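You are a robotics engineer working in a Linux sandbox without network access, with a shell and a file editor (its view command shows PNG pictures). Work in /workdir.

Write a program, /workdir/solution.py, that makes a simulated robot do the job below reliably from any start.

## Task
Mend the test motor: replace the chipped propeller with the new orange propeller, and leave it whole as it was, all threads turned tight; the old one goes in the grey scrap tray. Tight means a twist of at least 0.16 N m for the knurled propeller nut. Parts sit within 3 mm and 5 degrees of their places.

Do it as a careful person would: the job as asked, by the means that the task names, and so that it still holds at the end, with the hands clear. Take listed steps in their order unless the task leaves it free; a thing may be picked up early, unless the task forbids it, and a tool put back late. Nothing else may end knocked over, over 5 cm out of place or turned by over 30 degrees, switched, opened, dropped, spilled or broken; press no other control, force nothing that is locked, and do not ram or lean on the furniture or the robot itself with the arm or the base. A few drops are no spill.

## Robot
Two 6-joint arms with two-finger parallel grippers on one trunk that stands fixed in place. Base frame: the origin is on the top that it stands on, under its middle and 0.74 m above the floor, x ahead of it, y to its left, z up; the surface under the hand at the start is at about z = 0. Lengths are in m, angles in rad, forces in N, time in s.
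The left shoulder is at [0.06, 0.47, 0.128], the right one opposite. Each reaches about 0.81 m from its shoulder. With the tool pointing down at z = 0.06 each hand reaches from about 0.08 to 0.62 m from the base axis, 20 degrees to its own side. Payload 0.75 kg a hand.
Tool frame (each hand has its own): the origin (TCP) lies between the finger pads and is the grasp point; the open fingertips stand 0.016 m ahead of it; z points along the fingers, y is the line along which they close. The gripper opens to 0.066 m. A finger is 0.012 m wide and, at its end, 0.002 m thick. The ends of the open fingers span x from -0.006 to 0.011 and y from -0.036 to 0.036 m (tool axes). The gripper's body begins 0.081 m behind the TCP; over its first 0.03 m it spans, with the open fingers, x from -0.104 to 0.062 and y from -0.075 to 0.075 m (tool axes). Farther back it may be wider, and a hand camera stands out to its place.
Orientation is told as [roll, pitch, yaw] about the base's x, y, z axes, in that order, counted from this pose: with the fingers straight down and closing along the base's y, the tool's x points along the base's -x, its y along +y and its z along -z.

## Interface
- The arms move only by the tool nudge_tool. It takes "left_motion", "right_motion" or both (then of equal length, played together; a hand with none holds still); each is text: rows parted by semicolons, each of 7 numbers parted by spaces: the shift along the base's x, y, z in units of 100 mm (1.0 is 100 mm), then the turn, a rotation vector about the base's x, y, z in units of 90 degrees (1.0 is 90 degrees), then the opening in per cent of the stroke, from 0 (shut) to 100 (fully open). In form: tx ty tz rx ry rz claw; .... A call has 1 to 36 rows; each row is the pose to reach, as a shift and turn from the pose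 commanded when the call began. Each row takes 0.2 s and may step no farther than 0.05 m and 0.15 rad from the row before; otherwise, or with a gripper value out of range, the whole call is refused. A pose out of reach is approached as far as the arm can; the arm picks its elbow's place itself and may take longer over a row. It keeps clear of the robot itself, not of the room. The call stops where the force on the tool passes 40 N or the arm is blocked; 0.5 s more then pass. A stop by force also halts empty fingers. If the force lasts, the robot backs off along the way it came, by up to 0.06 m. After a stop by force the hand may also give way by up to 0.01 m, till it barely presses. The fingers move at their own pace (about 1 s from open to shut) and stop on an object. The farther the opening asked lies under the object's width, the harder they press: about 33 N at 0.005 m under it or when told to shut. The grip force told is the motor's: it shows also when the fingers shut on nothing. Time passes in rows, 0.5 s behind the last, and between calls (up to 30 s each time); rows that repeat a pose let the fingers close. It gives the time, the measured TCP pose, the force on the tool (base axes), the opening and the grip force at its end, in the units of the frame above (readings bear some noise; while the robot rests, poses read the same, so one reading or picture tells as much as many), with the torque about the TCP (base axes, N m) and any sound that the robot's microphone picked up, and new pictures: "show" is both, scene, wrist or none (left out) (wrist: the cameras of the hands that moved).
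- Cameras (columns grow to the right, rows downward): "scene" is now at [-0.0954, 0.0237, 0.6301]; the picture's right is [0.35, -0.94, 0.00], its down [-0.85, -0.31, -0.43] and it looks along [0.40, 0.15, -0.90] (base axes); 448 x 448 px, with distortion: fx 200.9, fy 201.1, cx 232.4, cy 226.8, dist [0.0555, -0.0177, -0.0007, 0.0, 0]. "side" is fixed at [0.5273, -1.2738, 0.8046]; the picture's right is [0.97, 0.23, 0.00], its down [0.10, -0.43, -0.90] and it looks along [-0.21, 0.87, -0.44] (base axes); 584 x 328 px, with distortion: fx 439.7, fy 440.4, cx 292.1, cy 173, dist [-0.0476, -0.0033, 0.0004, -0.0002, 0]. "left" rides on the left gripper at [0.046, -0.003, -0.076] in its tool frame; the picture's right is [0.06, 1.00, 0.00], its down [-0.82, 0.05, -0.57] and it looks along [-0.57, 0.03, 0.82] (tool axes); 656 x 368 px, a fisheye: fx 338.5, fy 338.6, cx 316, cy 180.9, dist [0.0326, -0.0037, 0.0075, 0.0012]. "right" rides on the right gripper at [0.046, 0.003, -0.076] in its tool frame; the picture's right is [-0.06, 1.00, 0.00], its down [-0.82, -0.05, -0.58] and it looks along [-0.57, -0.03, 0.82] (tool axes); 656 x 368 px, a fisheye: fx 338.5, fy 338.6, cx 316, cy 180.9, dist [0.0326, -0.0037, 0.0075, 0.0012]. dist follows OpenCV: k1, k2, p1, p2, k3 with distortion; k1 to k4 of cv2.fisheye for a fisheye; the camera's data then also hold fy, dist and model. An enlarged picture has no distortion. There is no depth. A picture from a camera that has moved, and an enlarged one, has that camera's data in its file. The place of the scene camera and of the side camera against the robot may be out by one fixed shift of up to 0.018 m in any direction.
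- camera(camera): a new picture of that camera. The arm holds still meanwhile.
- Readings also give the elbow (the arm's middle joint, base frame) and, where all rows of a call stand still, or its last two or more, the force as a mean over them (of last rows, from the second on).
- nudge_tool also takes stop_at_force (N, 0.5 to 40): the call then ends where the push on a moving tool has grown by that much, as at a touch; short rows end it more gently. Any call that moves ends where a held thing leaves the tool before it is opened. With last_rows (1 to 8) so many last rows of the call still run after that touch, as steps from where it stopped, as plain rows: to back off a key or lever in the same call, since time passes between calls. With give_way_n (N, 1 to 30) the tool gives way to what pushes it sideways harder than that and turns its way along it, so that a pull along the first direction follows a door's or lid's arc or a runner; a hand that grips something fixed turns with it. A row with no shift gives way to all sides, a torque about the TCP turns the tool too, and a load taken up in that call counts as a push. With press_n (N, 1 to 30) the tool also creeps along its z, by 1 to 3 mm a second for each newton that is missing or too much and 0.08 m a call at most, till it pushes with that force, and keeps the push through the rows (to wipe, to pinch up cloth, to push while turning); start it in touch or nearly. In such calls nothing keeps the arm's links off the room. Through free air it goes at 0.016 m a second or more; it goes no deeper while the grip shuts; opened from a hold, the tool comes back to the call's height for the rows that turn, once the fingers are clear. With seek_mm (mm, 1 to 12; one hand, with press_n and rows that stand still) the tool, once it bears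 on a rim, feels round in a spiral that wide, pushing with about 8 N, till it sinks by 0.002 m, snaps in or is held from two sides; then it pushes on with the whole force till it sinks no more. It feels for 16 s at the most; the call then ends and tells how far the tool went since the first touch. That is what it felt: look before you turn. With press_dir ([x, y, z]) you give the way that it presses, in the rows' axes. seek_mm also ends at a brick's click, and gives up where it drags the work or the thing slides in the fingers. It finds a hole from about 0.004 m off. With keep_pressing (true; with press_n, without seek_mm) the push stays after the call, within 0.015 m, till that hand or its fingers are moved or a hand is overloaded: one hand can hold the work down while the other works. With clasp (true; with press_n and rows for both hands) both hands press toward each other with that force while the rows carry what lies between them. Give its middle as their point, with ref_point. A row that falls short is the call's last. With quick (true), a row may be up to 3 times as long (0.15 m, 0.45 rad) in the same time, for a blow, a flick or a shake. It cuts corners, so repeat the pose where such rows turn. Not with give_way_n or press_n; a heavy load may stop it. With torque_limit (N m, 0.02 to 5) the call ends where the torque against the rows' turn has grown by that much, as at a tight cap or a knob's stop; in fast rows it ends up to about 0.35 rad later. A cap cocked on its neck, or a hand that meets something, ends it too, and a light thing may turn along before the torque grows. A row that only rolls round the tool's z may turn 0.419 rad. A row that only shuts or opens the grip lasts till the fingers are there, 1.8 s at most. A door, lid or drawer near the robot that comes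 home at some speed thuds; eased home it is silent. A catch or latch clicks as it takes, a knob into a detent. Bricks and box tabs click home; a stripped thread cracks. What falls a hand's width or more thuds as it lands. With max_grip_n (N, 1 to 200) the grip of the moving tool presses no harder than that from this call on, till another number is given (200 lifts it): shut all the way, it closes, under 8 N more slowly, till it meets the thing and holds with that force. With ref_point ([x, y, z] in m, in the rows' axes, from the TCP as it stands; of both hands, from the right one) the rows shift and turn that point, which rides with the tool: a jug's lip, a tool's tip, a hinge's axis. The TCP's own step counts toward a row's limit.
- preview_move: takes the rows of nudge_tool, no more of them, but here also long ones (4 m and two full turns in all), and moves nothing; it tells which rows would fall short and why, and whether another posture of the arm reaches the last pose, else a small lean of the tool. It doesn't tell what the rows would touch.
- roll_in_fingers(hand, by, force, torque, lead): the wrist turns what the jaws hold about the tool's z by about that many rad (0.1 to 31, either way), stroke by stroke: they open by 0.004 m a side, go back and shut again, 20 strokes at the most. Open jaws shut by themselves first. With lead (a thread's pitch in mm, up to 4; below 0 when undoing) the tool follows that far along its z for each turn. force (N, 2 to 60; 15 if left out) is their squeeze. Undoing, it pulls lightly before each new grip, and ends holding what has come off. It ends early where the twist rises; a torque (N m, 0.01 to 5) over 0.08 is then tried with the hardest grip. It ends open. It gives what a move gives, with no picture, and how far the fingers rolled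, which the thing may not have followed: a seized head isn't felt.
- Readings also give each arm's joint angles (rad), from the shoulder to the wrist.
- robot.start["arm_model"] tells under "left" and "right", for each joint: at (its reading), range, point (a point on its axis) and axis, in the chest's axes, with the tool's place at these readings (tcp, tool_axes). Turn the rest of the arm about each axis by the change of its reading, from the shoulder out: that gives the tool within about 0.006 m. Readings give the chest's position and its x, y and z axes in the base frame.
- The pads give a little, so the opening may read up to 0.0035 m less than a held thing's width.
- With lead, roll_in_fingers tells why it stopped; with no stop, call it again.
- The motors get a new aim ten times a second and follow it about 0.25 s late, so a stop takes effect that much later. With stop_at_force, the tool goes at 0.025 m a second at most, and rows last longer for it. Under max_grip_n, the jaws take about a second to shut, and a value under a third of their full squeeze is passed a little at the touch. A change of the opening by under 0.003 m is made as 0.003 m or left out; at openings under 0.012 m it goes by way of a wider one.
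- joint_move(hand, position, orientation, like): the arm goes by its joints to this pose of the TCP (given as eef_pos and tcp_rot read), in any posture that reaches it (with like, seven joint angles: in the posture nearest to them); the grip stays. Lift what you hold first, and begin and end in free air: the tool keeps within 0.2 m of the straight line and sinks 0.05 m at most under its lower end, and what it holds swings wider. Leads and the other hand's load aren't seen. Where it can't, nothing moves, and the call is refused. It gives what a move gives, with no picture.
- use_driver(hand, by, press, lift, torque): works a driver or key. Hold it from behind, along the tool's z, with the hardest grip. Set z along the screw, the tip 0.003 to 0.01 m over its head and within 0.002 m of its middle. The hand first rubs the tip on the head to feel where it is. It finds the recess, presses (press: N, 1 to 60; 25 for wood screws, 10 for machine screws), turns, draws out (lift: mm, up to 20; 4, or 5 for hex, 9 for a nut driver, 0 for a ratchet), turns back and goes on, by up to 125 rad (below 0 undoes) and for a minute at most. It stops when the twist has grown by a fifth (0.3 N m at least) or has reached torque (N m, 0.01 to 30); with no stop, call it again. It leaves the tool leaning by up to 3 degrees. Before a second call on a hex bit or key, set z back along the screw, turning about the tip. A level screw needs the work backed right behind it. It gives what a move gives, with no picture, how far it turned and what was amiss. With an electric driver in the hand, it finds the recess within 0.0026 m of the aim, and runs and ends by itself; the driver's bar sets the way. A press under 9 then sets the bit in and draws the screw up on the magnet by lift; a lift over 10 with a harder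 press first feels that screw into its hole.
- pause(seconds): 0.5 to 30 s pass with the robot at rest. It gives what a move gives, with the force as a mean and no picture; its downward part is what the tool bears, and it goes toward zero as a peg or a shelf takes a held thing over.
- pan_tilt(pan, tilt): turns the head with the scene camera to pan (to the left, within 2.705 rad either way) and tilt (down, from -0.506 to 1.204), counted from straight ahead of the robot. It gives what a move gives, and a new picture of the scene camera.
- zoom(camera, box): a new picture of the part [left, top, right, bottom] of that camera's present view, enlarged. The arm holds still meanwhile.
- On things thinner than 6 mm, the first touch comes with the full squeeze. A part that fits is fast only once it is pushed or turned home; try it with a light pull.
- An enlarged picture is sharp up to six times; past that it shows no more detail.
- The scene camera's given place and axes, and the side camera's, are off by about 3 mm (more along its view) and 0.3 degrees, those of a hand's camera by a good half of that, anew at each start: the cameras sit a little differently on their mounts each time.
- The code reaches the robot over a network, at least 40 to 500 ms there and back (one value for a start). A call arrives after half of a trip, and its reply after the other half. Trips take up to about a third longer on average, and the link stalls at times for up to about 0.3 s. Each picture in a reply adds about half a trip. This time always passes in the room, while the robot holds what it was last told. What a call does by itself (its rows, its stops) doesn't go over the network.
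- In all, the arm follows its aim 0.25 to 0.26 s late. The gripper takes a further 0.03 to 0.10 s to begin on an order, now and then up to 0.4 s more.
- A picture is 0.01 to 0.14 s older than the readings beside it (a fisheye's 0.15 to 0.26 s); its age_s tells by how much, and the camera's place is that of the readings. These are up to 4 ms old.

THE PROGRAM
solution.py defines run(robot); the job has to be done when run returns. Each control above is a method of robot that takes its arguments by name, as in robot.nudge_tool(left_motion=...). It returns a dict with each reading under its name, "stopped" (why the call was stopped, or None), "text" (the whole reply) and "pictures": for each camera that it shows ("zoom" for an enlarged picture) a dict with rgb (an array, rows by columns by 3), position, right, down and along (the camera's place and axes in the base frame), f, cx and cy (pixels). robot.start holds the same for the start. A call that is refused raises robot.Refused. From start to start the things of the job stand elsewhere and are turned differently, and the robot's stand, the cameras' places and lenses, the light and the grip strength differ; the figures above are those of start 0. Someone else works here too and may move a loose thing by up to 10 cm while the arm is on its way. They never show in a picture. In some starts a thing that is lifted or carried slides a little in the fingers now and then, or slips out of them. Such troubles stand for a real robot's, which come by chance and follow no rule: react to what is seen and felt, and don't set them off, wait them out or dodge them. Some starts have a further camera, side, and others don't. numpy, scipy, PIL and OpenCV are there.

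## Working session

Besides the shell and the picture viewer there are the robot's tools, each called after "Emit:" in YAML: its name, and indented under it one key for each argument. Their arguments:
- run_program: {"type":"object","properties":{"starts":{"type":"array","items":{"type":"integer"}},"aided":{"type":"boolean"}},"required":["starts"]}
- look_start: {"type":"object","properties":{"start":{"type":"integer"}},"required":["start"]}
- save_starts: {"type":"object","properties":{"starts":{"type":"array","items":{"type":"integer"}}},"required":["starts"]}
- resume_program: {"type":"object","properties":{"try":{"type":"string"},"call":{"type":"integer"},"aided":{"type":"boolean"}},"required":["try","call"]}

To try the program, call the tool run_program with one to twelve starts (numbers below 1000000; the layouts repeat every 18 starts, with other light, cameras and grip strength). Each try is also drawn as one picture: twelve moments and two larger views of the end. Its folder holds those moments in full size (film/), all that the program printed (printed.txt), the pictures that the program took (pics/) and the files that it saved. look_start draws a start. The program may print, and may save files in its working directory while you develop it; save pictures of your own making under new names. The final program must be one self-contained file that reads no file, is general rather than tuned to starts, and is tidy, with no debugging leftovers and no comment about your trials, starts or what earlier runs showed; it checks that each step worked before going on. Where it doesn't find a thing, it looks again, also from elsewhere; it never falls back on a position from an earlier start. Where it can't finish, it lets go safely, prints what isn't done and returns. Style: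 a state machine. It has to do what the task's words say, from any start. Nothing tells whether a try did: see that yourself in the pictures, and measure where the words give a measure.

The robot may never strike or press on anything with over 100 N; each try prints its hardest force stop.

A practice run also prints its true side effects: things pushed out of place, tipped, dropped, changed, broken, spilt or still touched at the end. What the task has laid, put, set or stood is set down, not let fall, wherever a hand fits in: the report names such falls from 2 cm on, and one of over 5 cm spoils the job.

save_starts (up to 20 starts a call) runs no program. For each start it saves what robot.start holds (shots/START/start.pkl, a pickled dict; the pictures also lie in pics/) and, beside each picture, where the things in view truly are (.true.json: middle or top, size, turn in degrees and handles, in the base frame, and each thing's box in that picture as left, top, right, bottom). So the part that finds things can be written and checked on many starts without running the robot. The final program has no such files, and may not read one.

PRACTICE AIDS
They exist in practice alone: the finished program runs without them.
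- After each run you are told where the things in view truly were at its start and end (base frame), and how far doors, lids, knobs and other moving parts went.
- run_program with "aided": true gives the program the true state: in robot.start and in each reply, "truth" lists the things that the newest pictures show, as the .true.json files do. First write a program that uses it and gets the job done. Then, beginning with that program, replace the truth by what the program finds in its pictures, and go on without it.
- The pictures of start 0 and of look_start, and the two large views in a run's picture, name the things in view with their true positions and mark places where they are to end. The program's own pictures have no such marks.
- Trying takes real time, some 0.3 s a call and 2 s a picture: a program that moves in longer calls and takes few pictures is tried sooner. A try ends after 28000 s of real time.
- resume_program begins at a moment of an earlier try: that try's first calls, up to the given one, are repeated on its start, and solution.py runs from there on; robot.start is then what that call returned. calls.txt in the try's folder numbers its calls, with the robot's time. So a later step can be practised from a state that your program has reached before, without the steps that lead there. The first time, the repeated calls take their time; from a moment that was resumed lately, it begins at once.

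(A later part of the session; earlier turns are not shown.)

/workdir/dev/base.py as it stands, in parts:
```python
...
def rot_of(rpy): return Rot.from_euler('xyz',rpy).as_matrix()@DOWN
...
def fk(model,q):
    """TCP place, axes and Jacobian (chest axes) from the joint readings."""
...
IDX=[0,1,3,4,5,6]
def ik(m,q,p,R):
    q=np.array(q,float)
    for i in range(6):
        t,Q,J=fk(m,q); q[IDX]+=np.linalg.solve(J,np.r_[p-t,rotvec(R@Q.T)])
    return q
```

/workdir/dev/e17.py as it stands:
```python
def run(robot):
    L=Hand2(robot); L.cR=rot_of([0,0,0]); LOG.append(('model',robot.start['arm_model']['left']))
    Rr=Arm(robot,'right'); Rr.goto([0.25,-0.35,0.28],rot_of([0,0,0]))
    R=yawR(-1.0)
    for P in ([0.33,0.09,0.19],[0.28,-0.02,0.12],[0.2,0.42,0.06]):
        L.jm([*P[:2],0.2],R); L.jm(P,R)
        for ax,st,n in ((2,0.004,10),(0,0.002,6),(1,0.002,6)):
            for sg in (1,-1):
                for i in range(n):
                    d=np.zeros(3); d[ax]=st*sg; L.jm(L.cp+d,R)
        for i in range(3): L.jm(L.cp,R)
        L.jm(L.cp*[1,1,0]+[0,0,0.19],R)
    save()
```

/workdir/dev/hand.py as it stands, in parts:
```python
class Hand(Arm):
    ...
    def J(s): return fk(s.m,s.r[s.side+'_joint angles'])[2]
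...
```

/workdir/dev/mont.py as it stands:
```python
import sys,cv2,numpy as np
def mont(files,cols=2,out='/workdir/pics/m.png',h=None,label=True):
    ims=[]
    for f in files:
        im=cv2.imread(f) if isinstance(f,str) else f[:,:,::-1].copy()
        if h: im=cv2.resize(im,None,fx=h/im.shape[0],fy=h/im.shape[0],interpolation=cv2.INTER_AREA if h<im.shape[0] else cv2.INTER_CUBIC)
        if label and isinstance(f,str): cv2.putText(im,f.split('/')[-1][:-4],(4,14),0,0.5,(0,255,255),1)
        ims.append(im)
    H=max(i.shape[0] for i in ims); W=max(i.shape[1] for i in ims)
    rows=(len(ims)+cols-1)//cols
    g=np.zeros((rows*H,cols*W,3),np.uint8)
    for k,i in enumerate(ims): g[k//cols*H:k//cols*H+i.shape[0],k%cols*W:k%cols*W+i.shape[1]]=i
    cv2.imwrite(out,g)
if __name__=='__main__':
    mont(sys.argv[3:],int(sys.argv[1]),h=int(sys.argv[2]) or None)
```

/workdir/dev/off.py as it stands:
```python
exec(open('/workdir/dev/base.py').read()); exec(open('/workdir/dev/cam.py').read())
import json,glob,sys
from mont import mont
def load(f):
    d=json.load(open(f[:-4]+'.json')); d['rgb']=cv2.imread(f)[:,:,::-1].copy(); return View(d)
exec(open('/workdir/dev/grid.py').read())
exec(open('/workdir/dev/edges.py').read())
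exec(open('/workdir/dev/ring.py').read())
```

View /workdir/runs/023_start0/film.png

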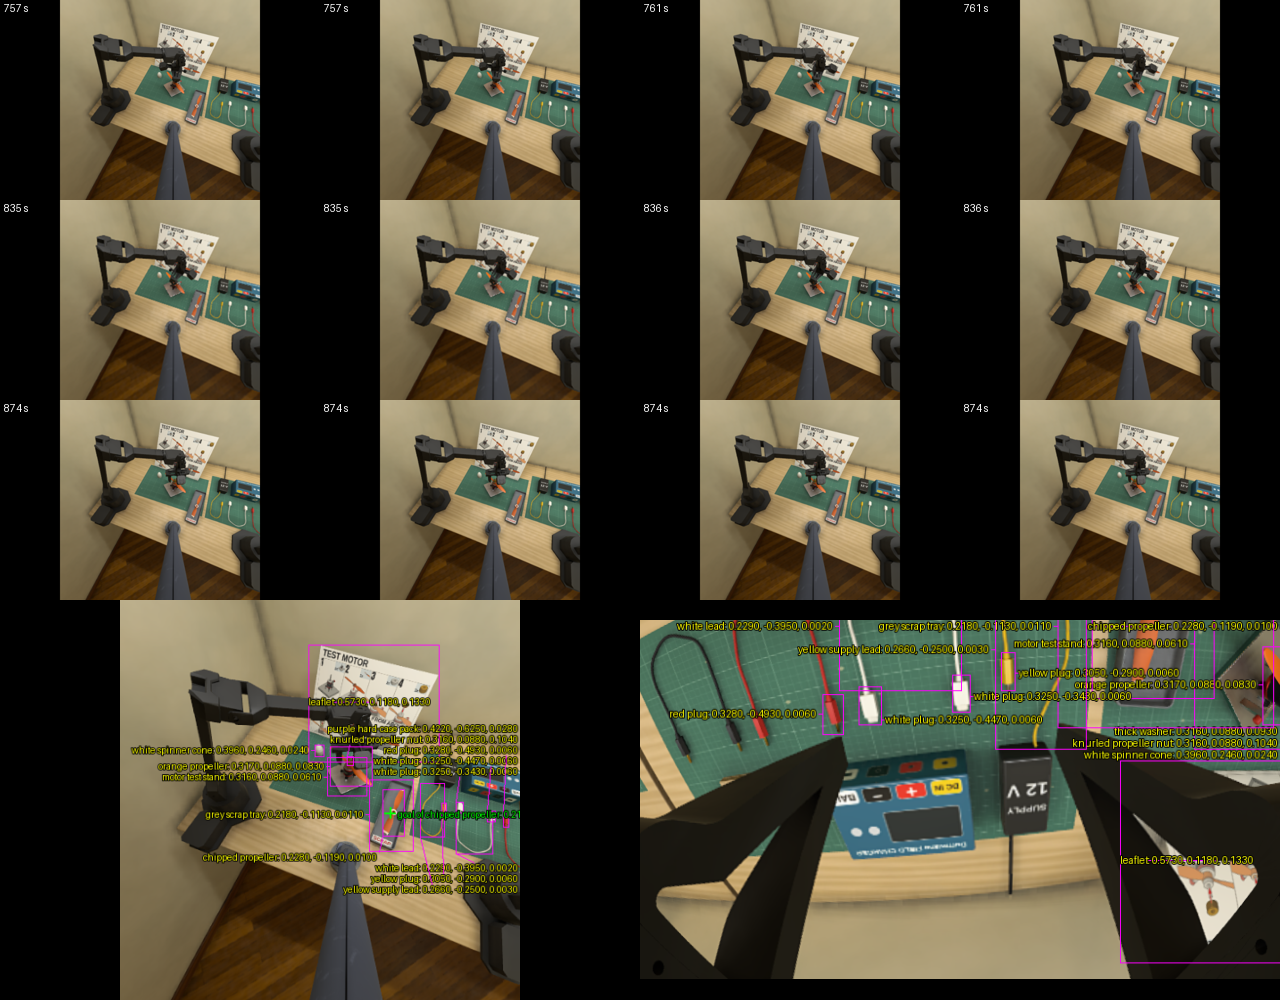

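```bash
cd /workdir/dev; sed -i "s/\[0.2,0.42,0.06\]/[0.3,0.36,0.07]/; s/^        for i in range(3): L.jm(L.cp,R)/        for i in range(3): L.jm(L.cp,R)\n        save()/" e17.py; cat base.py cam.py grid.py edges.py ring.py hand.py hand2.py e17.py > ../solution.py
```

```text
(no output)
```

Emit:
run_program:
  starts: [22,45]
  aided: true

```text
start 22: the program ran to its end; ended at 132 s after 151 calls; force stops 0; side effects: none; picture: runs/026_start22/film.png
truly, at the start (base frame, m): motor test stand middle [0.431, 0.086, 0.061], turned -88.0 degrees; orange propeller middle [0.457, 0.284, 0.006], turned -99.0 degrees; white spinner cone middle [0.431, 0.086, 0.115], turned -88.0 degrees; chipped propeller middle [0.431, 0.096, 0.083], turned -88.0 degrees; scrap top [0.287, -0.06, 0.004], turned -97.0 degrees; grey scrap tray middle [0.287, -0.06, 0.011], turned -97.0 degrees; yellow supply lead middle [0.316, -0.25, 0.003]; yellow plug middle [0.355, -0.29, 0.006], turned -90.0 degrees; white plug middle [0.375, -0.343, 0.006], turned -90.0 degrees; leaflet middle [0.636, -0.004, 0.133], turned -87.0 degrees; white lead middle [0.279, -0.395, 0.002]
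truly, at the end (base frame, m): motor test stand middle [0.431, 0.086, 0.061], turned -88.0 degrees; orange propeller middle [0.457, 0.284, 0.006], turned -99.0 degrees; white spinner cone middle [0.431, 0.086, 0.115], turned -88.0 degrees; chipped propeller middle [0.431, 0.096, 0.083], turned -88.0 degrees; scrap top [0.287, -0.06, 0.004], turned -97.0 degrees; white lead middle [0.279, -0.395, 0.002]; white plug middle [0.375, -0.343, 0.006], turned -90.0 degrees; yellow plug middle [0.355, -0.29, 0.006], turned -90.0 degrees; yellow supply lead middle [0.316, -0.25, 0.003]; white plug middle [0.375, -0.447, 0.006], turned -90.0 degrees; red plug middle [0.378, -0.493, 0.006], turned -90.0 degrees; grey scrap tray middle [0.287, -0.06, 0.011], turned -97.0 degrees; purple hard-case pack middle [0.472, -0.625, 0.028], turned -90.0 degrees

start 45: the program ran to its end; ended at 139 s after 151 calls; force stops 0; side effects: none; picture: runs/026_start45/film.png
truly, at the start (base frame, m): motor test stand middle [0.444, 0.047, 0.061], turned -98.0 degrees; orange propeller middle [0.198, 0.113, 0.006], turned 167.0 degrees; white spinner cone middle [0.444, 0.047, 0.115], turned -98.0 degrees; chipped propeller middle [0.446, 0.056, 0.083], turned -98.0 degrees; scrap top [0.294, -0.122, 0.004], turned -88.0 degrees; grey scrap tray middle [0.294, -0.122, 0.011], turned -88.0 degrees; yellow supply lead middle [0.316, -0.25, 0.003]; yellow plug middle [0.355, -0.29, 0.006], turned -90.0 degrees; white plug middle [0.375, -0.343, 0.006], turned -90.0 degrees; leaflet middle [0.653, 0.069, 0.133], turned -90.0 degrees; white lead middle [0.279, -0.395, 0.002]; white plug middle [0.375, -0.447, 0.006], turned -90.0 degrees
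truly, at the end (base frame, m): motor test stand middle [0.444, 0.047, 0.061], turned -98.0 degrees; orange propeller middle [0.198, 0.113, 0.006], turned 167.0 degrees; white spinner cone middle [0.444, 0.047, 0.115], turned -98.0 degrees; chipped propeller middle [0.446, 0.056, 0.083], turned -98.0 degrees; scrap top [0.294, -0.122, 0.004], turned -88.0 degrees; white lead middle [0.279, -0.395, 0.002]; yellow plug middle [0.355, -0.29, 0.006], turned -90.0 degrees; yellow supply lead middle [0.316, -0.25, 0.003]; white plug middle [0.375, -0.343, 0.006], turned -90.0 degrees; white plug middle [0.375, -0.447, 0.006], turned -90.0 degrees; red plug middle [0.378, -0.493, 0.006], turned -90.0 degrees; grey scrap tray middle [0.294, -0.122, 0.011], turned -88.0 degrees; purple hard-case pack middle [0.472, -0.625, 0.028], turned -90.0 degrees
```

```bash
cd /workdir/dev; cat > a9.py <<'EOF'
exec(open('off.py').read())
def table(run):
    lg=pickle.load(open(f'/workdir/runs/{run}/log.pkl','rb')); m=lg[0][1]; out=[]
    for t,r in lg[1:]:
        if t!='jm': continue
        ch=np.array(r['chest position']); q0=np.array(r['left_joint angles'])
        p=np.array(r['left_eef_pos'])-ch; R=rot_of(r['left_tcp_rot'])
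        q=ik(m,q0,p,R); qc=ik(m,q0,r['cp']-ch,r['cR']); J=fk(m,q)[2]
        tau=J.T@np.r_[r['left_force'],r['left_wrist_torque']]
        out.append((r['time_s'],q[IDX],qc[IDX],tau,(q-q0)[IDX],r['stopped']))
    return out
if __name__=='__main__':
    T=table(sys.argv[1]); a,b=int(sys.argv[2]),int(sys.argv[3])
    for i in range(max(a,1),min(b,len(T))):
        t,q,qc,tau,dq,st=T[i]
        print(f'{i:3d}',' dqc',' '.join(f'{x:5.1f}' for x in (qc-T[i-1][2])[[0,1,2,4]]*1e3),'| dq',' '.join(f'{x:5.1f}' for x in (q-T[i-1][1])[[0,1,2,4]]*1e3),'| e',' '.join(f'{x:5.1f}' for x in (qc-q)*1e3),'| tau',' '.join(f'{x:5.2f}' for x in tau[[0,1,2,4]]),st or '')
    print(np.round(np.array([t[4] for t in T]).mean(0)*1e3,1),np.round(np.array([t[4] for t in T]).std(0)*1e3,1))
EOF
python3 a9.py 026_start22 0 50
```

```text
  1  dqc  -0.0  -1.3  35.4 -34.1 | dq   1.7   3.6  19.6 -33.3 | e   1.6  -4.9  -0.7   2.4  -3.3  -3.4 | tau  0.26 -1.24 -1.19 -0.14 
  2  dqc   0.0   0.4 -13.9  13.5 | dq   0.5  -1.3   3.1  -0.8 | e   1.0  -3.2 -17.7   2.4  11.0  -2.9 | tau -0.15  0.45  2.38  1.57 
  3  dqc   0.0   0.6 -14.3  13.7 | dq   0.5  -1.1 -13.9  17.0 | e   0.6  -1.6 -18.0   2.5   7.6  -3.3 | tau -0.31  1.08  3.67  2.36 
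  4  dqc   0.0   0.8 -14.6  13.8 | dq   0.0   1.9 -18.6  14.7 | e   0.6  -2.6 -14.0   2.4   6.7  -3.3 | tau -0.26  1.54  3.82  2.27 
  5  dqc   0.0   1.1 -15.0  13.9 | dq  -0.2   1.5 -12.7  13.2 | e   0.8  -3.1 -16.2   2.5   7.5  -3.1 | tau -0.17  1.26  3.76  2.38 
  6  dqc   0.0   1.3 -15.4  14.1 | dq   0.5   0.2 -13.0  12.8 | e   0.3  -2.0 -18.6   2.5   8.8  -3.5 | tau -0.07  1.23  3.69  2.35 
  7  dqc   0.0   1.5 -15.8  14.3 | dq  -0.1   2.0 -19.2  17.2 | e   0.3  -2.5 -15.2   2.5   5.8  -3.5 | tau -0.03  0.95  3.46  2.34 
  8  dqc   0.0   1.8 -16.2  14.4 | dq   0.1  -0.6 -11.2   9.7 | e   0.2  -0.1 -20.3   2.4  10.5  -3.6 | tau -0.15  1.24  3.72  2.39 
  9  dqc   0.0   2.1 -16.7  14.6 | dq   0.3   2.3 -14.9  14.7 | e  -0.1  -0.3 -22.1   2.5  10.5  -3.8 | tau -0.04  1.30  3.58  2.26 
 10  dqc   0.0   2.4 -17.2  14.8 | dq  -0.1   2.8 -20.5  15.7 | e  -0.0  -0.7 -18.7   2.5   9.6  -3.7 | tau  0.00  1.23  3.64  2.38 
 11  dqc   0.0   2.7 -17.7  15.0 | dq  -0.0   3.2 -19.5  18.3 | e   0.0  -1.3 -16.9   2.5   6.3  -3.6 | tau  0.39  1.36  3.72  2.41 
 12  dqc  -0.0  -2.7  17.7 -15.0 | dq   0.1   1.1   0.7  -4.7 | e  -0.1  -5.0   0.1   2.4  -4.0  -3.7 | tau -0.19 -1.63 -1.60 -0.36 
 13  dqc  -0.0  -2.4  17.2 -14.8 | dq  -0.2   0.2  12.8 -13.0 | e   0.1  -7.6   4.5   2.4  -5.8  -3.5 | tau -0.13 -1.98 -1.59 -0.12 
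 14  dqc  -0.0  -2.1  16.7 -14.6 | dq  -0.2  -0.3  23.6 -18.3 | e   0.4  -9.4  -2.5   1.6  -2.1  -2.4 | tau  0.04 -1.30 -1.82 -0.69 
 15  dqc  -0.0  -1.8  16.2 -14.4 | dq   0.5   1.0  13.1 -13.2 | e  -0.1 -12.2   0.6   1.7  -3.4  -2.9 | tau -0.01 -1.88 -2.25 -0.74 
 16  dqc  -0.0  -1.5  15.8 -14.3 | dq   0.1   0.4  15.1 -12.5 | e  -0.1 -14.2   1.4   2.8  -5.1  -2.9 | tau -0.25 -1.47 -1.91 -0.67 
 17  dqc  -0.0  -1.3  15.4 -14.1 | dq   0.4  -0.3  17.6 -17.2 | e  -0.5 -15.1  -0.8   2.8  -1.9  -3.3 | tau -0.13 -1.39 -2.10 -0.85 
 18  dqc  -0.0  -1.1  15.0 -13.9 | dq  -0.2  -1.3  16.7 -14.4 | e  -0.3 -14.9  -2.5   2.8  -1.5  -4.2 | tau -0.13 -0.85 -2.01 -1.07 
 19  dqc  -0.0  -0.8  14.6 -13.8 | dq   0.0  -0.6  15.9 -15.3 | e  -0.3 -15.2  -3.8   2.8   0.1  -4.2 | tau -0.36 -1.33 -2.39 -1.12 
 20  dqc  -0.0  -0.6  14.3 -13.7 | dq  -0.3   1.7  14.0 -13.7 | e  -0.0 -17.5  -3.6   2.9   0.1  -3.9 | tau -0.18 -1.19 -2.23 -1.08 
 21  dqc  -0.0  -0.4  13.9 -13.5 | dq  -0.0  -1.5  13.6 -12.2 | e   0.0 -16.4  -3.3   2.9  -1.2  -4.0 | tau -0.22 -0.80 -2.00 -1.06 
 22  dqc  -3.5   4.6  -7.1   2.5 | dq  -0.1   0.2   1.0  -1.2 | e  -3.3 -12.0 -11.4   3.0   2.5  -3.3 | tau  0.20  0.45  2.02  1.44 
 23  dqc  -3.5   4.6  -7.2   2.6 | dq  -2.3   1.5  -2.4   0.9 | e  -4.5  -8.9 -16.2   3.0   4.2  -4.5 | tau  0.24  1.24  3.25  1.98 
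 24  dqc  -3.5   4.7  -7.3   2.6 | dq  -4.2  -1.8  -8.0   0.8 | e  -3.8  -2.5 -15.5   2.6   6.1  -3.8 | tau -0.19  0.89  3.48  2.31 
 25  dqc  -3.4   4.7  -7.4   2.7 | dq  -4.2   3.3  -6.2   2.9 | e  -3.0  -1.0 -16.8   2.7   5.9  -3.0 | tau  0.43  1.00  3.41  2.22 
 26  dqc  -3.4   4.8  -7.5   2.7 | dq  -1.7   4.4  -8.7   3.2 | e  -4.8  -0.7 -15.6   2.7   5.4  -4.7 | tau  0.23  0.86  3.75  2.61 
 27  dqc  -3.4   4.8  -7.6   2.8 | dq  -4.3   7.2  -9.4   3.2 | e  -3.9  -3.1 -13.8   2.8   5.1  -3.8 | tau -0.23  0.84  3.59  2.46 
 28  dqc   3.4  -4.8   7.6  -2.8 | dq  -0.0   0.6  -0.5  -0.0 | e  -0.5  -8.5  -5.6   2.8   2.3  -0.4 | tau  0.07 -1.49 -1.00 -0.10 
 29  dqc   3.4  -4.8   7.5  -2.7 | dq   1.6  -0.6   4.0  -1.4 | e   1.4 -12.7  -2.1   2.9   0.9   3.4 | tau -0.66 -1.86 -2.20 -0.83 
 30  dqc   3.4  -4.7   7.4  -2.7 | dq   3.1  -0.6   5.7  -0.1 | e   1.7 -16.8  -0.4   3.2  -1.6   3.8 | tau -0.11 -1.14 -2.30 -1.21 
 31  dqc   3.5  -4.7   7.3  -2.6 | dq   2.8   1.6   9.9  -2.5 | e   2.4 -23.1  -3.0   3.6  -1.8   2.5 | tau -0.20 -1.52 -2.91 -1.46 
 32  dqc   3.5  -4.6   7.2  -2.6 | dq   4.1   0.2   5.8  -2.0 | e   1.8 -27.9  -1.6   3.7  -2.4   1.8 | tau -0.39 -0.73 -2.60 -1.64 
 33  dqc   3.5  -4.6   7.1  -2.5 | dq   3.2  -0.8   7.3  -3.5 | e   2.0 -31.7  -1.8   3.7  -1.4   2.1 | tau -0.03 -0.64 -3.19 -2.17 
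 34  dqc  -2.5  -6.4   9.9  -3.5 | dq  -0.2   0.1   7.3  -2.3 | e  -0.3 -38.2   0.8   2.0  -2.6  -0.3 | tau  0.11 -0.24 -3.23 -2.41 
 35  dqc  -2.5  -6.3   9.8  -3.5 | dq   0.0  -0.8   9.1  -4.3 | e  -2.8 -43.6   1.5   2.2  -1.8  -2.8 | tau -0.00 -0.79 -4.00 -2.77 
 36  dqc  -2.5  -6.3   9.7  -3.4 | dq  -2.3  -6.5  13.6  -6.1 | e  -3.0 -43.5  -2.4   2.3   0.9  -3.0 | tau  0.29 -0.19 -3.66 -2.79 
 37  dqc  -2.5  -6.2   9.6  -3.3 | dq  -2.5  -6.4   7.3  -1.0 | e  -3.0 -43.3  -0.2   2.4  -1.4  -3.1 | tau -0.03 -0.52 -3.75 -2.67 
 38  dqc  -2.6  -6.2   9.5  -3.3 | dq  -2.4  -5.2   9.1  -2.0 | e  -3.2 -44.4   0.2   2.7  -2.7  -3.3 | tau -0.12 -0.14 -3.57 -2.68 
 39  dqc  -2.6  -6.1   9.4  -3.2 | dq  -1.8  -7.1  10.7  -3.6 | e  -4.0 -43.5  -1.2   2.8  -2.3  -4.0 | tau  0.29 -0.57 -3.87 -2.69 
 40  dqc   2.6   6.1  -9.4   3.2 | dq  -0.1  -0.3   0.2   0.2 | e  -1.3 -37.0 -10.7   2.8   0.8  -1.3 | tau  0.32  1.21 -0.20 -0.77 
 41  dqc   2.6   6.2  -9.5   3.3 | dq  -0.5  -0.6  -6.0  -0.4 | e   1.8 -30.2 -14.2   2.4   4.5   1.7 | tau -0.13  1.78  1.80  0.35 
 42  dqc   2.5   6.2  -9.6   3.3 | dq   2.4   0.6  -8.5   2.7 | e   1.9 -24.6 -15.3   4.0   5.1   1.9 | tau -0.37  2.12  2.41  0.65 
 43  dqc   2.5   6.3  -9.7   3.4 | dq   2.7  -1.3  -7.5   1.8 | e   1.8 -17.1 -17.5   3.5   6.7   1.8 | tau -0.17  1.89  2.61  0.95 
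 44  dqc   2.5   6.3  -9.8   3.5 | dq   2.5   0.6  -7.7   2.1 | e   1.7 -11.4 -19.5   3.2   8.0   1.7 | tau -0.65  1.68  3.12  1.54 
 45  dqc   2.5   6.4  -9.9   3.5 | dq   2.5   0.5 -14.2   6.7 | e   1.7  -5.5 -15.3   2.8   4.8   1.7 | tau  0.15  1.32  3.29  1.86 
 46  dqc   0.0   0.0  -0.0   0.0 | dq   0.2  -0.9   0.8  -1.8 | e   1.5  -4.5 -16.0   2.7   6.7   1.5 | tau -0.07  1.07  3.04  1.76 
 47  dqc   0.0   0.0   0.0   0.0 | dq   0.1   0.3  -0.8   0.5 | e   1.4  -4.9 -15.2   2.7   6.2   1.4 | tau  0.01  0.80  2.82  1.76 
 48  dqc   0.0  -0.0   0.0   0.0 | dq   0.1   0.3  -0.8   0.5 | e   1.3  -5.2 -14.4   2.7   5.6   1.3 | tau  0.18  0.95  2.70  1.61 
 49  dqc   0.0   0.0   0.0  -0.0 | dq   0.1   0.3  -0.8   0.5 | e   1.1  -5.5 -13.5   2.7   5.1   1.2 | tau -0.28  1.32  2.74  1.45 
[-0.4 -0.5  0.6 -0.1 -0.2 -0.6] [0.8 1.  1.7 0.6 1.4 1.2]
```

```bash
cd /workdir/dev; cat > a10.py <<'EOF'
exec(open('a9.py').read().split("if __name__")[0])
T=table(sys.argv[1]); a,b=int(sys.argv[2]),int(sys.argv[3])
for i in range(max(a,1),min(b,len(T))):
    t,q,qc,tau,dq,st=T[i]
    print(f'{i:3d}',' dqc',' '.join(f'{x:5.1f}' for x in (qc-T[i-1][2])[[0,1,2,4]]*1e3),'| e_read',' '.join(f'{x:5.1f}' for x in (qc-q+dq)*1e3),'| ik-read',' '.join(f'{x:5.1f}' for x in dq*1e3),st or '')
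EOF
python3 a10.py 026_start22 0 50; python3 a10.py 026_start45 50 100 | cut -c1-80
```

```text
  1  dqc  -0.0  -1.3  35.4 -34.1 | e_read   1.6  -3.6  -2.2   2.0  -1.9  -3.2 | ik-read   0.0   1.4  -1.5  -0.3   1.4   0.2 
  2  dqc   0.0   0.4 -13.9  13.5 | e_read   1.6  -3.2 -16.1   2.0   8.6  -3.2 | ik-read   0.5   0.0   1.6  -0.4  -2.4  -0.3 
  3  dqc   0.0   0.6 -14.3  13.7 | e_read  -0.4  -2.6 -14.3   2.0   8.3  -3.2 | ik-read  -1.0  -1.1   3.7  -0.5   0.7   0.1 
  4  dqc   0.0   0.8 -14.6  13.8 | e_read  -0.4  -3.8 -13.9   2.0   6.1  -3.2 | ik-read  -1.0  -1.2   0.0  -0.4  -0.6   0.1 
  5  dqc   0.0   1.1 -15.0  13.9 | e_read  -0.4  -4.7 -14.9   2.0   6.0  -3.2 | ik-read  -1.2  -1.6   1.3  -0.5  -1.4  -0.1 
  6  dqc   0.0   1.3 -15.4  14.1 | e_read  -0.4  -3.5 -16.3   2.0   8.1  -3.2 | ik-read  -0.7  -1.4   2.3  -0.5  -0.6   0.4 
  7  dqc   0.0   1.5 -15.8  14.3 | e_read  -0.4  -2.9 -14.1   2.0   6.4  -3.2 | ik-read  -0.7  -0.4   1.1  -0.5   0.6   0.3 
  8  dqc   0.0   1.8 -16.2  14.4 | e_read  -0.4  -1.1 -16.4   2.0   8.8  -3.2 | ik-read  -0.6  -1.0   4.0  -0.4  -1.7   0.4 
  9  dqc   0.0   2.1 -16.7  14.6 | e_read  -0.4  -1.0 -19.0   2.0   9.4  -3.2 | ik-read  -0.3  -0.7   3.0  -0.5  -1.1   0.6 
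 10  dqc   0.0   2.4 -17.2  14.8 | e_read  -0.4  -2.7 -15.2   2.0   6.2  -3.2 | ik-read  -0.4  -1.9   3.5  -0.4  -3.3   0.5 
 11  dqc   0.0   2.7 -17.7  15.0 | e_read  -0.4  -1.0 -17.9   2.0   6.2  -3.2 | ik-read  -0.4   0.3  -1.0  -0.5  -0.1   0.4 
 12  dqc  -0.0  -2.7  17.7 -15.0 | e_read  -0.4  -5.7  -0.2   2.0  -3.8  -3.2 | ik-read  -0.4  -0.6  -0.3  -0.4   0.2   0.5 
 13  dqc  -0.0  -2.4  17.2 -14.8 | e_read  -0.4  -8.0   5.0   2.0  -4.6  -3.2 | ik-read  -0.6  -0.5   0.5  -0.4   1.2   0.3 
 14  dqc  -0.0  -2.1  16.7 -14.6 | e_read  -0.4 -10.1  -2.4   2.0  -2.2  -3.2 | ik-read  -0.8  -0.7   0.1   0.4  -0.1  -0.7 
 15  dqc  -0.0  -1.8  16.2 -14.4 | e_read  -0.4 -11.9  -0.1   2.0  -2.6  -3.2 | ik-read  -0.3   0.3  -0.7   0.4   0.7  -0.3 
 16  dqc  -0.0  -1.5  15.8 -14.3 | e_read  -0.4 -13.5  -0.3   2.0  -4.9  -3.2 | ik-read  -0.3   0.7  -1.7  -0.8   0.2  -0.3 
 17  dqc  -0.0  -1.3  15.4 -14.1 | e_read  -0.4 -14.7  -0.9   2.0  -1.0  -3.2 | ik-read   0.1   0.4  -0.1  -0.8   1.0   0.1 
 18  dqc  -0.0  -1.1  15.0 -13.9 | e_read  -0.4 -15.8   0.1   2.0  -2.9  -3.2 | ik-read  -0.1  -0.9   2.6  -0.8  -1.4   1.0 
 19  dqc  -0.0  -0.8  14.6 -13.8 | e_read  -0.4 -16.6  -0.3   2.0  -2.7  -3.2 | ik-read  -0.1  -1.5   3.5  -0.8  -2.8   1.0 
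 20  dqc  -0.0  -0.6  14.3 -13.7 | e_read  -0.4 -17.2  -4.1   2.0  -0.4  -3.2 | ik-read  -0.4   0.3  -0.5  -0.9  -0.5   0.8 
 21  dqc  -0.0  -0.4  13.9 -13.5 | e_read  -0.4 -17.6  -2.2   2.0  -1.9  -3.2 | ik-read  -0.4  -1.2   1.1  -0.9  -0.7   0.8 
 22  dqc  -3.5   4.6  -7.1   2.5 | e_read  -3.9 -13.0 -11.3   3.0   2.6  -4.7 | ik-read  -0.6  -1.0   0.1   0.0   0.1  -1.4 
 23  dqc  -3.5   4.6  -7.2   2.6 | e_read  -5.4  -8.4 -16.5   3.0   5.2  -6.1 | ik-read  -0.8   0.6  -0.3  -0.0   1.0  -1.6 
 24  dqc  -3.5   4.7  -7.3   2.6 | e_read  -5.8  -3.7 -13.8   3.0   5.9  -6.6 | ik-read  -2.0  -1.2   1.7   0.4  -0.2  -2.8 
 25  dqc  -3.4   4.7  -7.4   2.7 | e_read  -3.3  -1.0 -15.2   3.0   6.5  -4.0 | ik-read  -0.2   0.1   1.5   0.3   0.6  -1.1 
 26  dqc  -3.4   4.8  -7.5   2.7 | e_read  -5.7  -1.2 -14.7   3.0   4.3  -4.4 | ik-read  -0.9  -0.5   0.9   0.4  -1.2   0.3 
 27  dqc  -3.4   4.8  -7.6   2.8 | e_read  -5.1  -3.4 -13.3   3.0   5.0  -3.9 | ik-read  -1.2  -0.2   0.4   0.3  -0.0  -0.0 
 28  dqc   3.4  -4.8   7.6  -2.8 | e_read   0.3  -8.2  -5.7   3.0   2.3  -0.4 | ik-read   0.8   0.3  -0.1   0.3  -0.0  -0.1 
 29  dqc   3.4  -4.8   7.5  -2.7 | e_read   1.7 -13.0  -0.2   3.0  -0.5   3.0 | ik-read   0.4  -0.3   1.9   0.1  -1.4  -0.5 
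 30  dqc   3.4  -4.7   7.4  -2.7 | e_read   1.2 -17.7   2.2   3.0  -3.1   2.4 | ik-read  -0.6  -0.9   2.6  -0.1  -1.5  -1.4 
 31  dqc   3.5  -4.7   7.3  -2.6 | e_read   1.6 -22.4  -2.5   3.0  -1.8   2.9 | ik-read  -0.8   0.7   0.5  -0.6  -0.0   0.4 
 32  dqc   3.5  -4.6   7.2  -2.6 | e_read   1.1 -27.0  -0.3   3.0  -2.4   2.3 | ik-read  -0.7   0.9   1.3  -0.6   0.0   0.5 
 33  dqc   3.5  -4.6   7.1  -2.5 | e_read   1.6 -31.6  -2.2   3.0   0.1   2.8 | ik-read  -0.4   0.1  -0.4  -0.7   1.5   0.8 
 34  dqc  -2.5  -6.4   9.9  -3.5 | e_read  -0.9 -38.0   0.8   3.0  -3.4   0.3 | ik-read  -0.7   0.2  -0.1   1.1  -0.8   0.6 
 35  dqc  -2.5  -6.3   9.8  -3.5 | e_read  -3.4 -44.3   1.5   3.0  -1.9  -2.2 | ik-read  -0.6  -0.7   0.1   0.9  -0.1   0.6 
 36  dqc  -2.5  -6.3   9.7  -3.4 | e_read  -4.0 -43.6  -0.8   3.0  -0.3  -4.7 | ik-read  -1.0  -0.1   1.6   0.7  -1.2  -1.7 
 37  dqc  -2.5  -6.2   9.6  -3.3 | e_read  -3.5 -44.8   1.8   3.0  -3.6  -4.3 | ik-read  -0.5  -1.5   2.0   0.6  -2.2  -1.2 
 38  dqc  -2.6  -6.2   9.5  -3.3 | e_read  -4.1 -44.0  -0.7   3.0  -1.9  -4.8 | ik-read  -0.9   0.4  -0.9   0.4   0.8  -1.6 
 39  dqc  -2.6  -6.1   9.4  -3.2 | e_read  -3.7 -43.1  -2.4   3.0  -1.1  -4.4 | ik-read   0.3   0.3  -1.2   0.3   1.2  -0.4 
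 40  dqc   2.6   6.1  -9.4   3.2 | e_read  -1.1 -37.0 -11.7   3.0   2.1  -1.8 | ik-read   0.2  -0.0  -1.0   0.3   1.3  -0.5 
 41  dqc   2.6   6.2  -9.5   3.3 | e_read   1.5 -30.8 -14.2   3.0   5.4   0.7 | ik-read  -0.3  -0.6  -0.0   0.7   0.9  -1.0 
 42  dqc   2.5   6.2  -9.6   3.3 | e_read   3.0 -24.6 -16.8   3.0   6.7   2.3 | ik-read   1.2   0.1  -1.5  -1.0   1.6   0.4 
 43  dqc   2.5   6.3  -9.7   3.4 | e_read   1.6 -18.3 -17.5   3.0   7.1   2.8 | ik-read  -0.2  -1.2   0.0  -0.5   0.4   1.1 
 44  dqc   2.5   6.3  -9.8   3.5 | e_read   2.1 -12.0 -18.2   3.0   8.6   1.3 | ik-read   0.3  -0.6   1.3  -0.1   0.5  -0.4 
 45  dqc   2.5   6.4  -9.9   3.5 | e_read   1.6  -5.6 -16.2   3.0   5.1   2.8 | ik-read  -0.1  -0.1  -0.9   0.3   0.3   1.1 
 46  dqc   0.0   0.0  -0.0   0.0 | e_read   1.6  -5.6 -14.2   3.0   5.1   2.8 | ik-read   0.1  -1.0   1.8   0.4  -1.6   1.3 
 47  dqc   0.0   0.0   0.0   0.0 | e_read   1.6  -5.6 -14.2   3.0   5.1   2.8 | ik-read   0.2  -0.7   1.0   0.4  -1.1   1.4 
 48  dqc   0.0  -0.0   0.0   0.0 | e_read   1.6  -5.6 -13.2   3.0   5.1   2.8 | ik-read   0.3  -0.4   1.2   0.4  -0.6   1.5 
 49  dqc   0.0   0.0   0.0  -0.0 | e_read   1.6  -5.6 -13.2   3.0   5.1   0.8 | ik-read   0.4  -0.1   0.4   0.4  -0.0  -0.4 
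 50  dqc 195.8 414.4 -750.3 335.9 | e_read   3.8  -8.6 -12.0   0.1   1.8   5.3 |
 51  dqc   0.0 -101.8 459.4 -357.5 | e_read   1.8 -53.4   9.4   0.1  -7.7   3.2 
 52  dqc  -0.0   0.0 -13.4  13.4 | e_read   1.8 -49.4 -11.0   0.1   3.6   3.2 | 
 53  dqc  -0.0   0.3 -13.9  13.6 | e_read   1.8 -49.0 -12.9   0.1   5.2   3.2 | 
 54  dqc  -0.0   0.6 -14.4  13.8 | e_read   1.8 -46.4 -11.3   0.1   5.0   3.2 | 
 55  dqc  -0.0   0.9 -15.0  14.1 | e_read   1.8 -45.5 -12.3   0.1   5.1   3.2 | 
 56  dqc  -0.0   1.3 -15.6  14.4 | e_read   1.8 -44.2 -13.0   0.1   3.5   3.2 | 
 57  dqc  -0.0   1.6 -16.3  14.7 | e_read   1.8 -42.6 -13.3   0.1   6.1   3.2 | 
 58  dqc  -0.0   2.0 -17.0  15.0 | e_read   1.8 -40.6 -12.3   0.1   3.1   3.2 | 
 59  dqc  -0.0   2.4 -17.8  15.3 | e_read   1.8 -38.1 -16.0   0.1   6.5   3.2 | 
 60  dqc  -0.0   2.9 -18.6  15.7 | e_read   1.8 -35.3 -17.7   0.1   7.2   3.2 | 
 61  dqc  -0.0   3.4 -19.6  16.2 | e_read   1.8 -31.9 -16.2   0.1   5.4   3.2 | 
 62  dqc   0.0  -3.4  19.6 -16.2 | e_read   1.8 -35.3   3.3   2.1  -6.8   3.2 | 
 63  dqc   0.0  -2.9  18.6 -15.7 | e_read   1.8 -37.1   3.0   2.1  -5.5   3.2 | 
 64  dqc   0.0  -2.4  17.8 -15.3 | e_read   0.8 -39.6   1.7   2.1  -4.9   3.2 | 
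 65  dqc   0.0  -2.0  17.0 -15.0 | e_read   0.8 -41.6   2.7   2.1  -5.9   3.2 | 
 66  dqc   0.0  -1.6  16.3 -14.7 | e_read   0.8 -41.2   1.0   2.1  -5.5   3.2 | 
 67  dqc   0.0  -1.3  15.6 -14.4 | e_read   0.8 -42.5   8.7   2.1  -6.9   3.2 | 
 68  dqc   0.0  -0.9  15.0 -14.1 | e_read   0.8 -43.4   0.7   2.1  -4.0   3.2 | 
 69  dqc   0.0  -0.6  14.4 -13.8 | e_read   0.8 -42.0   5.1   2.1  -5.8   3.2 | 
 70  dqc   0.0  -0.3  13.9 -13.6 | e_read   0.8 -42.4   6.0   2.1  -7.4   3.2 | 
 71  dqc   0.0  -0.0  13.4 -13.4 | e_read   0.8 -42.4   0.4   2.1  -4.7   3.2 | 
 72  dqc  -3.4   4.2  -7.6   3.4 | e_read  -2.6 -36.2  -7.2   2.1  -1.4  -0.2 | 
 73  dqc  -3.4   4.3  -7.7   3.4 | e_read  -2.9 -31.8 -12.9   2.1   2.1  -1.6 | 
 74  dqc  -3.4   4.4  -7.9   3.5 | e_read  -2.3 -27.4 -18.8   2.1   5.6  -2.9 | 
 75  dqc  -3.4   4.5  -8.0   3.6 | e_read  -4.7 -23.0 -16.9   2.1   6.1  -3.3 | 
 76  dqc  -3.4   4.5  -8.2   3.7 | e_read  -4.0 -20.4 -14.1   2.1   3.8  -2.7 | 
 77  dqc  -3.3   4.6  -8.4   3.7 | e_read  -4.4 -15.8 -19.4   2.0   6.5  -3.0 | 
 78  dqc   3.3  -4.6   8.4  -3.7 | e_read  -1.0 -20.4  -2.1   2.1  -1.2   2.3 | 
 79  dqc   3.4  -4.5   8.2  -3.7 | e_read   2.3 -23.0   1.1   2.1  -2.9   3.7 | 
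 80  dqc   3.4  -4.5   8.0  -3.6 | e_read   2.7 -27.4   5.2   2.1  -4.4   5.1 | 
 81  dqc   3.4  -4.4   7.9  -3.5 | e_read   2.1 -31.8   1.1   2.1  -2.9   5.4 | 
 82  dqc   3.4  -4.3   7.7  -3.4 | e_read   2.4 -36.2   3.8   2.1  -4.4   3.8 | 
 83  dqc   3.4  -4.2   7.6  -3.4 | e_read   1.8 -40.4   2.4   2.1  -4.7   3.2 | 
 84  dqc  -1.5  -9.3  16.6  -7.3 | e_read   0.3 -48.7   5.0   2.1  -7.0   1.7 | 
 85  dqc  -1.5  -9.1  16.2  -7.1 | e_read  -1.2 -50.8   5.2   2.1  -7.1   0.1 | 
 86  dqc  -1.6  -8.9  15.8  -6.9 | e_read  -2.8 -48.7   4.0   2.1  -5.1  -1.4 | 
 87  dqc  -1.6  -8.8  15.5  -6.7 | e_read  -2.3 -48.5   5.6   2.1  -6.8  -3.0 | 
 88  dqc  -1.6  -8.6  15.2  -6.6 | e_read  -3.9 -49.1   6.7   2.1  -7.4  -2.6 | 
 89  dqc  -1.6  -8.5  14.9  -6.4 | e_read  -3.5 -48.6   3.6   2.1  -5.8  -2.1 | 
 90  dqc   1.6   8.5 -14.9   6.4 | e_read  -1.9 -40.1 -11.3   2.1   0.6  -0.6 | 
 91  dqc   1.6   8.6 -15.2   6.6 | e_read  -0.3 -31.5 -17.4   2.1   6.2   1.0 | 
 92  dqc   1.6   8.8 -15.5   6.7 | e_read   1.2 -22.7 -14.0   2.1   3.9   2.6 | 
 93  dqc   1.6   8.9 -15.8   6.9 | e_read   2.8 -13.8 -11.8   2.1   3.9   4.1 | 
 94  dqc   1.5   9.1 -16.2   7.1 | e_read   2.3  -7.7 -13.0   2.1   4.0   3.7 | 
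 95  dqc   1.5   9.3 -16.6   7.3 | e_read   3.8  -5.4 -15.6   2.1   4.3   5.2 | 
 96  dqc   0.0   0.0  -0.0  -0.0 | e_read   1.8  -7.4 -11.6   2.1   2.3   5.2 | 
 97  dqc   0.0   0.0   0.0   0.0 | e_read   1.8  -7.4 -11.6   2.1   2.3   5.2 | 
 98  dqc   0.0  -0.0   0.0  -0.0 | e_read   1.8  -9.4  -9.6   2.1   2.3   5.2 | 
 99  dqc  -0.0  65.1 -355.0 289.9 | e_read   1.8  -5.3 -17.6   2.1   8.2   3.2 |
```

```bash
cd /workdir/dev; cat > a11.py <<'EOF'
exec(open('a9.py').read().split("if __name__")[0])
for run in ('026_start22','026_start45'):
  T=table(run); q=np.array([t[1] for t in T]); e=np.array([t[2]-t[1] for t in T])*1e3; dq=np.diff(q,axis=0,prepend=q[:1])*1e3; dc=np.diff([t[2] for t in T],axis=0,prepend=T[0][2][None])*1e3
  for a,b in ((2,49),(52,99),(102,149)):
    print(run,np.round(q[a],2),end=' ')
    for j in (0,1,2,4,5):
        up=e[a:b,j][(dq[a:b,j]>1.8)&(dc[a:b,j]>1)]; dn=e[a:b,j][(dq[a:b,j]<-1.8)&(dc[a:b,j]<-1)]
        print(f'| {np.median(up) if len(up) else np.nan:5.1f} {np.median(dn) if len(dn) else np.nan:5.1f}',end='')
    print()
EOF
python3 a11.py; python3 a10.py 026_start22 99 135 | cut -c1-80
```

```text
026_start22 [ 0.95  0.38  1.18 -0.    1.59 -0.05] |   1.8  -3.5|  -1.0 -43.5|  -1.4 -16.2|   6.7  -2.0|   1.8  -3.3
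026_start22 [ 1.15  0.74  0.89 -0.    1.57  0.15] |   1.8  -4.0| -18.2 -48.5|   0.1 -16.7|   7.0  -2.7|   1.9  -4.3
026_start22 [ 0.43 -0.16  2.3  -0.    1.   -0.57] |   2.1  -3.7|   4.4 -25.2|  -0.6 -14.5|   7.5  -2.1|   1.1  -4.9
026_start45 [ 0.95  0.38  1.18 -0.    1.6  -0.05] |   2.6  -3.8|  -4.5 -42.2|   3.2 -16.9|   6.1  -4.8|   4.6  -1.9
026_start45 [ 1.15  0.74  0.89 -0.    1.57  0.14] |   2.6  -3.6| -32.7 -48.1|   2.4 -15.3|   5.4  -4.7|   4.6  -2.2
026_start45 [ 0.43 -0.16  2.3  -0.    1.   -0.57] |   2.4  -3.1|   1.8 -23.4|   1.7 -14.8|   6.4  -4.7|   3.2  -2.2
 99  dqc   0.0  65.2 -355.1 289.9 | e_read   0.4  -0.9 -20.1   3.2   9.4   2.7 |
100  dqc -719.3 -1064.0 1456.4 -392.6 | e_read  -5.9 -26.9   3.3   2.6  -4.1  -6
101  dqc   0.0 153.8 316.3 -470.2 | e_read  -3.9   4.9   2.6   2.6  -6.3  -4.4 |
102  dqc  -0.0  -8.2  -7.3  15.5 | e_read  -3.9  -5.3  -6.7   2.6   7.2  -4.5 | 
103  dqc  -0.0  -8.0  -7.4  15.4 | e_read  -3.9 -13.2 -14.1   2.6   6.6  -4.5 | 
104  dqc  -0.0  -7.7  -7.6  15.3 | e_read  -3.9 -20.9 -14.7   2.6   8.9  -4.5 | 
105  dqc  -0.0  -7.5  -7.8  15.3 | e_read  -3.9 -24.4 -13.5   2.6   8.2  -4.5 | 
106  dqc  -0.0  -7.3  -7.9  15.2 | e_read  -3.9 -23.7 -14.4   2.6   5.4  -4.5 | 
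107  dqc  -0.0  -7.0  -8.1  15.1 | e_read  -3.9 -26.7 -14.5   2.6   8.5  -4.5 | 
108  dqc  -0.0  -6.8  -8.3  15.1 | e_read  -3.9 -26.6 -13.8   2.6   7.6  -4.5 | 
109  dqc  -0.0  -6.6  -8.4  15.0 | e_read  -3.9 -26.1 -15.2   2.6   8.6  -4.5 | 
110  dqc  -0.0  -6.4  -8.6  14.9 | e_read  -3.9 -25.5 -14.8   2.6   8.5  -4.5 | 
111  dqc  -0.0  -6.1  -8.7  14.9 | e_read  -3.9 -24.6 -15.6   2.6   7.4  -2.5 | 
112  dqc   0.0   6.1   8.7 -14.9 | e_read  -3.9 -18.5  -6.8   2.6  -2.5  -2.5 | 
113  dqc   0.0   6.4   8.6 -14.9 | e_read  -3.9 -11.1  -3.2   2.6  -1.4  -2.5 | 
114  dqc   0.0   6.6   8.4 -15.0 | e_read  -3.9  -4.6  -1.8   2.6  -2.4  -2.5 | 
115  dqc   0.0   6.8   8.3 -15.1 | e_read  -3.9   2.3   1.5   2.6  -3.5  -2.5 | 
116  dqc   0.0   7.0   8.1 -15.1 | e_read  -3.9   4.3  -0.4   2.6  -1.6  -2.5 | 
117  dqc   0.0   7.3   7.9 -15.2 | e_read  -1.9   6.6  -1.5   2.6  -3.8  -2.5 | 
118  dqc   0.0   7.5   7.8 -15.3 | e_read  -1.9   4.1  -0.7   2.6  -0.1  -2.5 | 
119  dqc   0.0   7.7   7.6 -15.3 | e_read  -1.9   5.8  -2.1   2.6  -3.4  -2.5 | 
120  dqc   0.0   8.0   7.4 -15.4 | e_read  -1.9   3.7   0.3   2.6  -1.8  -2.5 | 
121  dqc   0.0   8.2   7.3 -15.5 | e_read  -1.9   4.9  -1.4   2.6  -1.3  -2.4 | 
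122  dqc  -3.1   5.8  -6.1   0.3 | e_read  -5.0   3.7  -9.5   2.6   1.0  -5.6 | 
123  dqc  -3.1   5.8  -6.1   0.4 | e_read  -5.1   2.5 -15.6   2.6   1.4  -5.7 | 
124  dqc  -3.0   5.8  -6.2   0.4 | e_read  -6.2   4.3 -15.8   2.6   1.8  -6.7 | 
125  dqc  -3.0   5.8  -6.2   0.4 | e_read  -5.2   5.0 -14.0   2.6   2.2  -5.7 | 
126  dqc  -3.0   5.7  -6.2   0.5 | e_read  -3.1   3.8 -16.2   2.6   2.7  -5.7 | 
127  dqc  -2.9   5.7  -6.2   0.5 | e_read  -4.1   4.5 -15.5   2.6   3.2  -6.6 | 
128  dqc   2.9  -5.7   6.2  -0.5 | e_read  -1.1  -1.2  -9.2   2.6   2.7  -3.7 | 
129  dqc   3.0  -5.7   6.2  -0.5 | e_read   1.8  -7.0  -3.0   2.6   2.2  -0.7 | 
130  dqc   3.0  -5.8   6.2  -0.4 | e_read   2.8 -12.7   1.2   2.6   1.8   2.3 | 
131  dqc   3.0  -5.8   6.2  -0.4 | e_read   1.9 -18.5   0.4   2.6   1.4   0.3 | 
132  dqc   3.1  -5.8   6.1  -0.4 | e_read   2.0 -24.3   1.5   2.6   1.0   1.4 | 
133  dqc   3.1  -5.8   6.1  -0.3 | e_read   0.1 -25.1  -3.4   2.6   0.7   0.6 | 
134  dqc  -6.9  -2.6   2.8  -0.1 | e_read  -5.8 -25.7  -1.6   2.6   0.6  -6.3 | 
```

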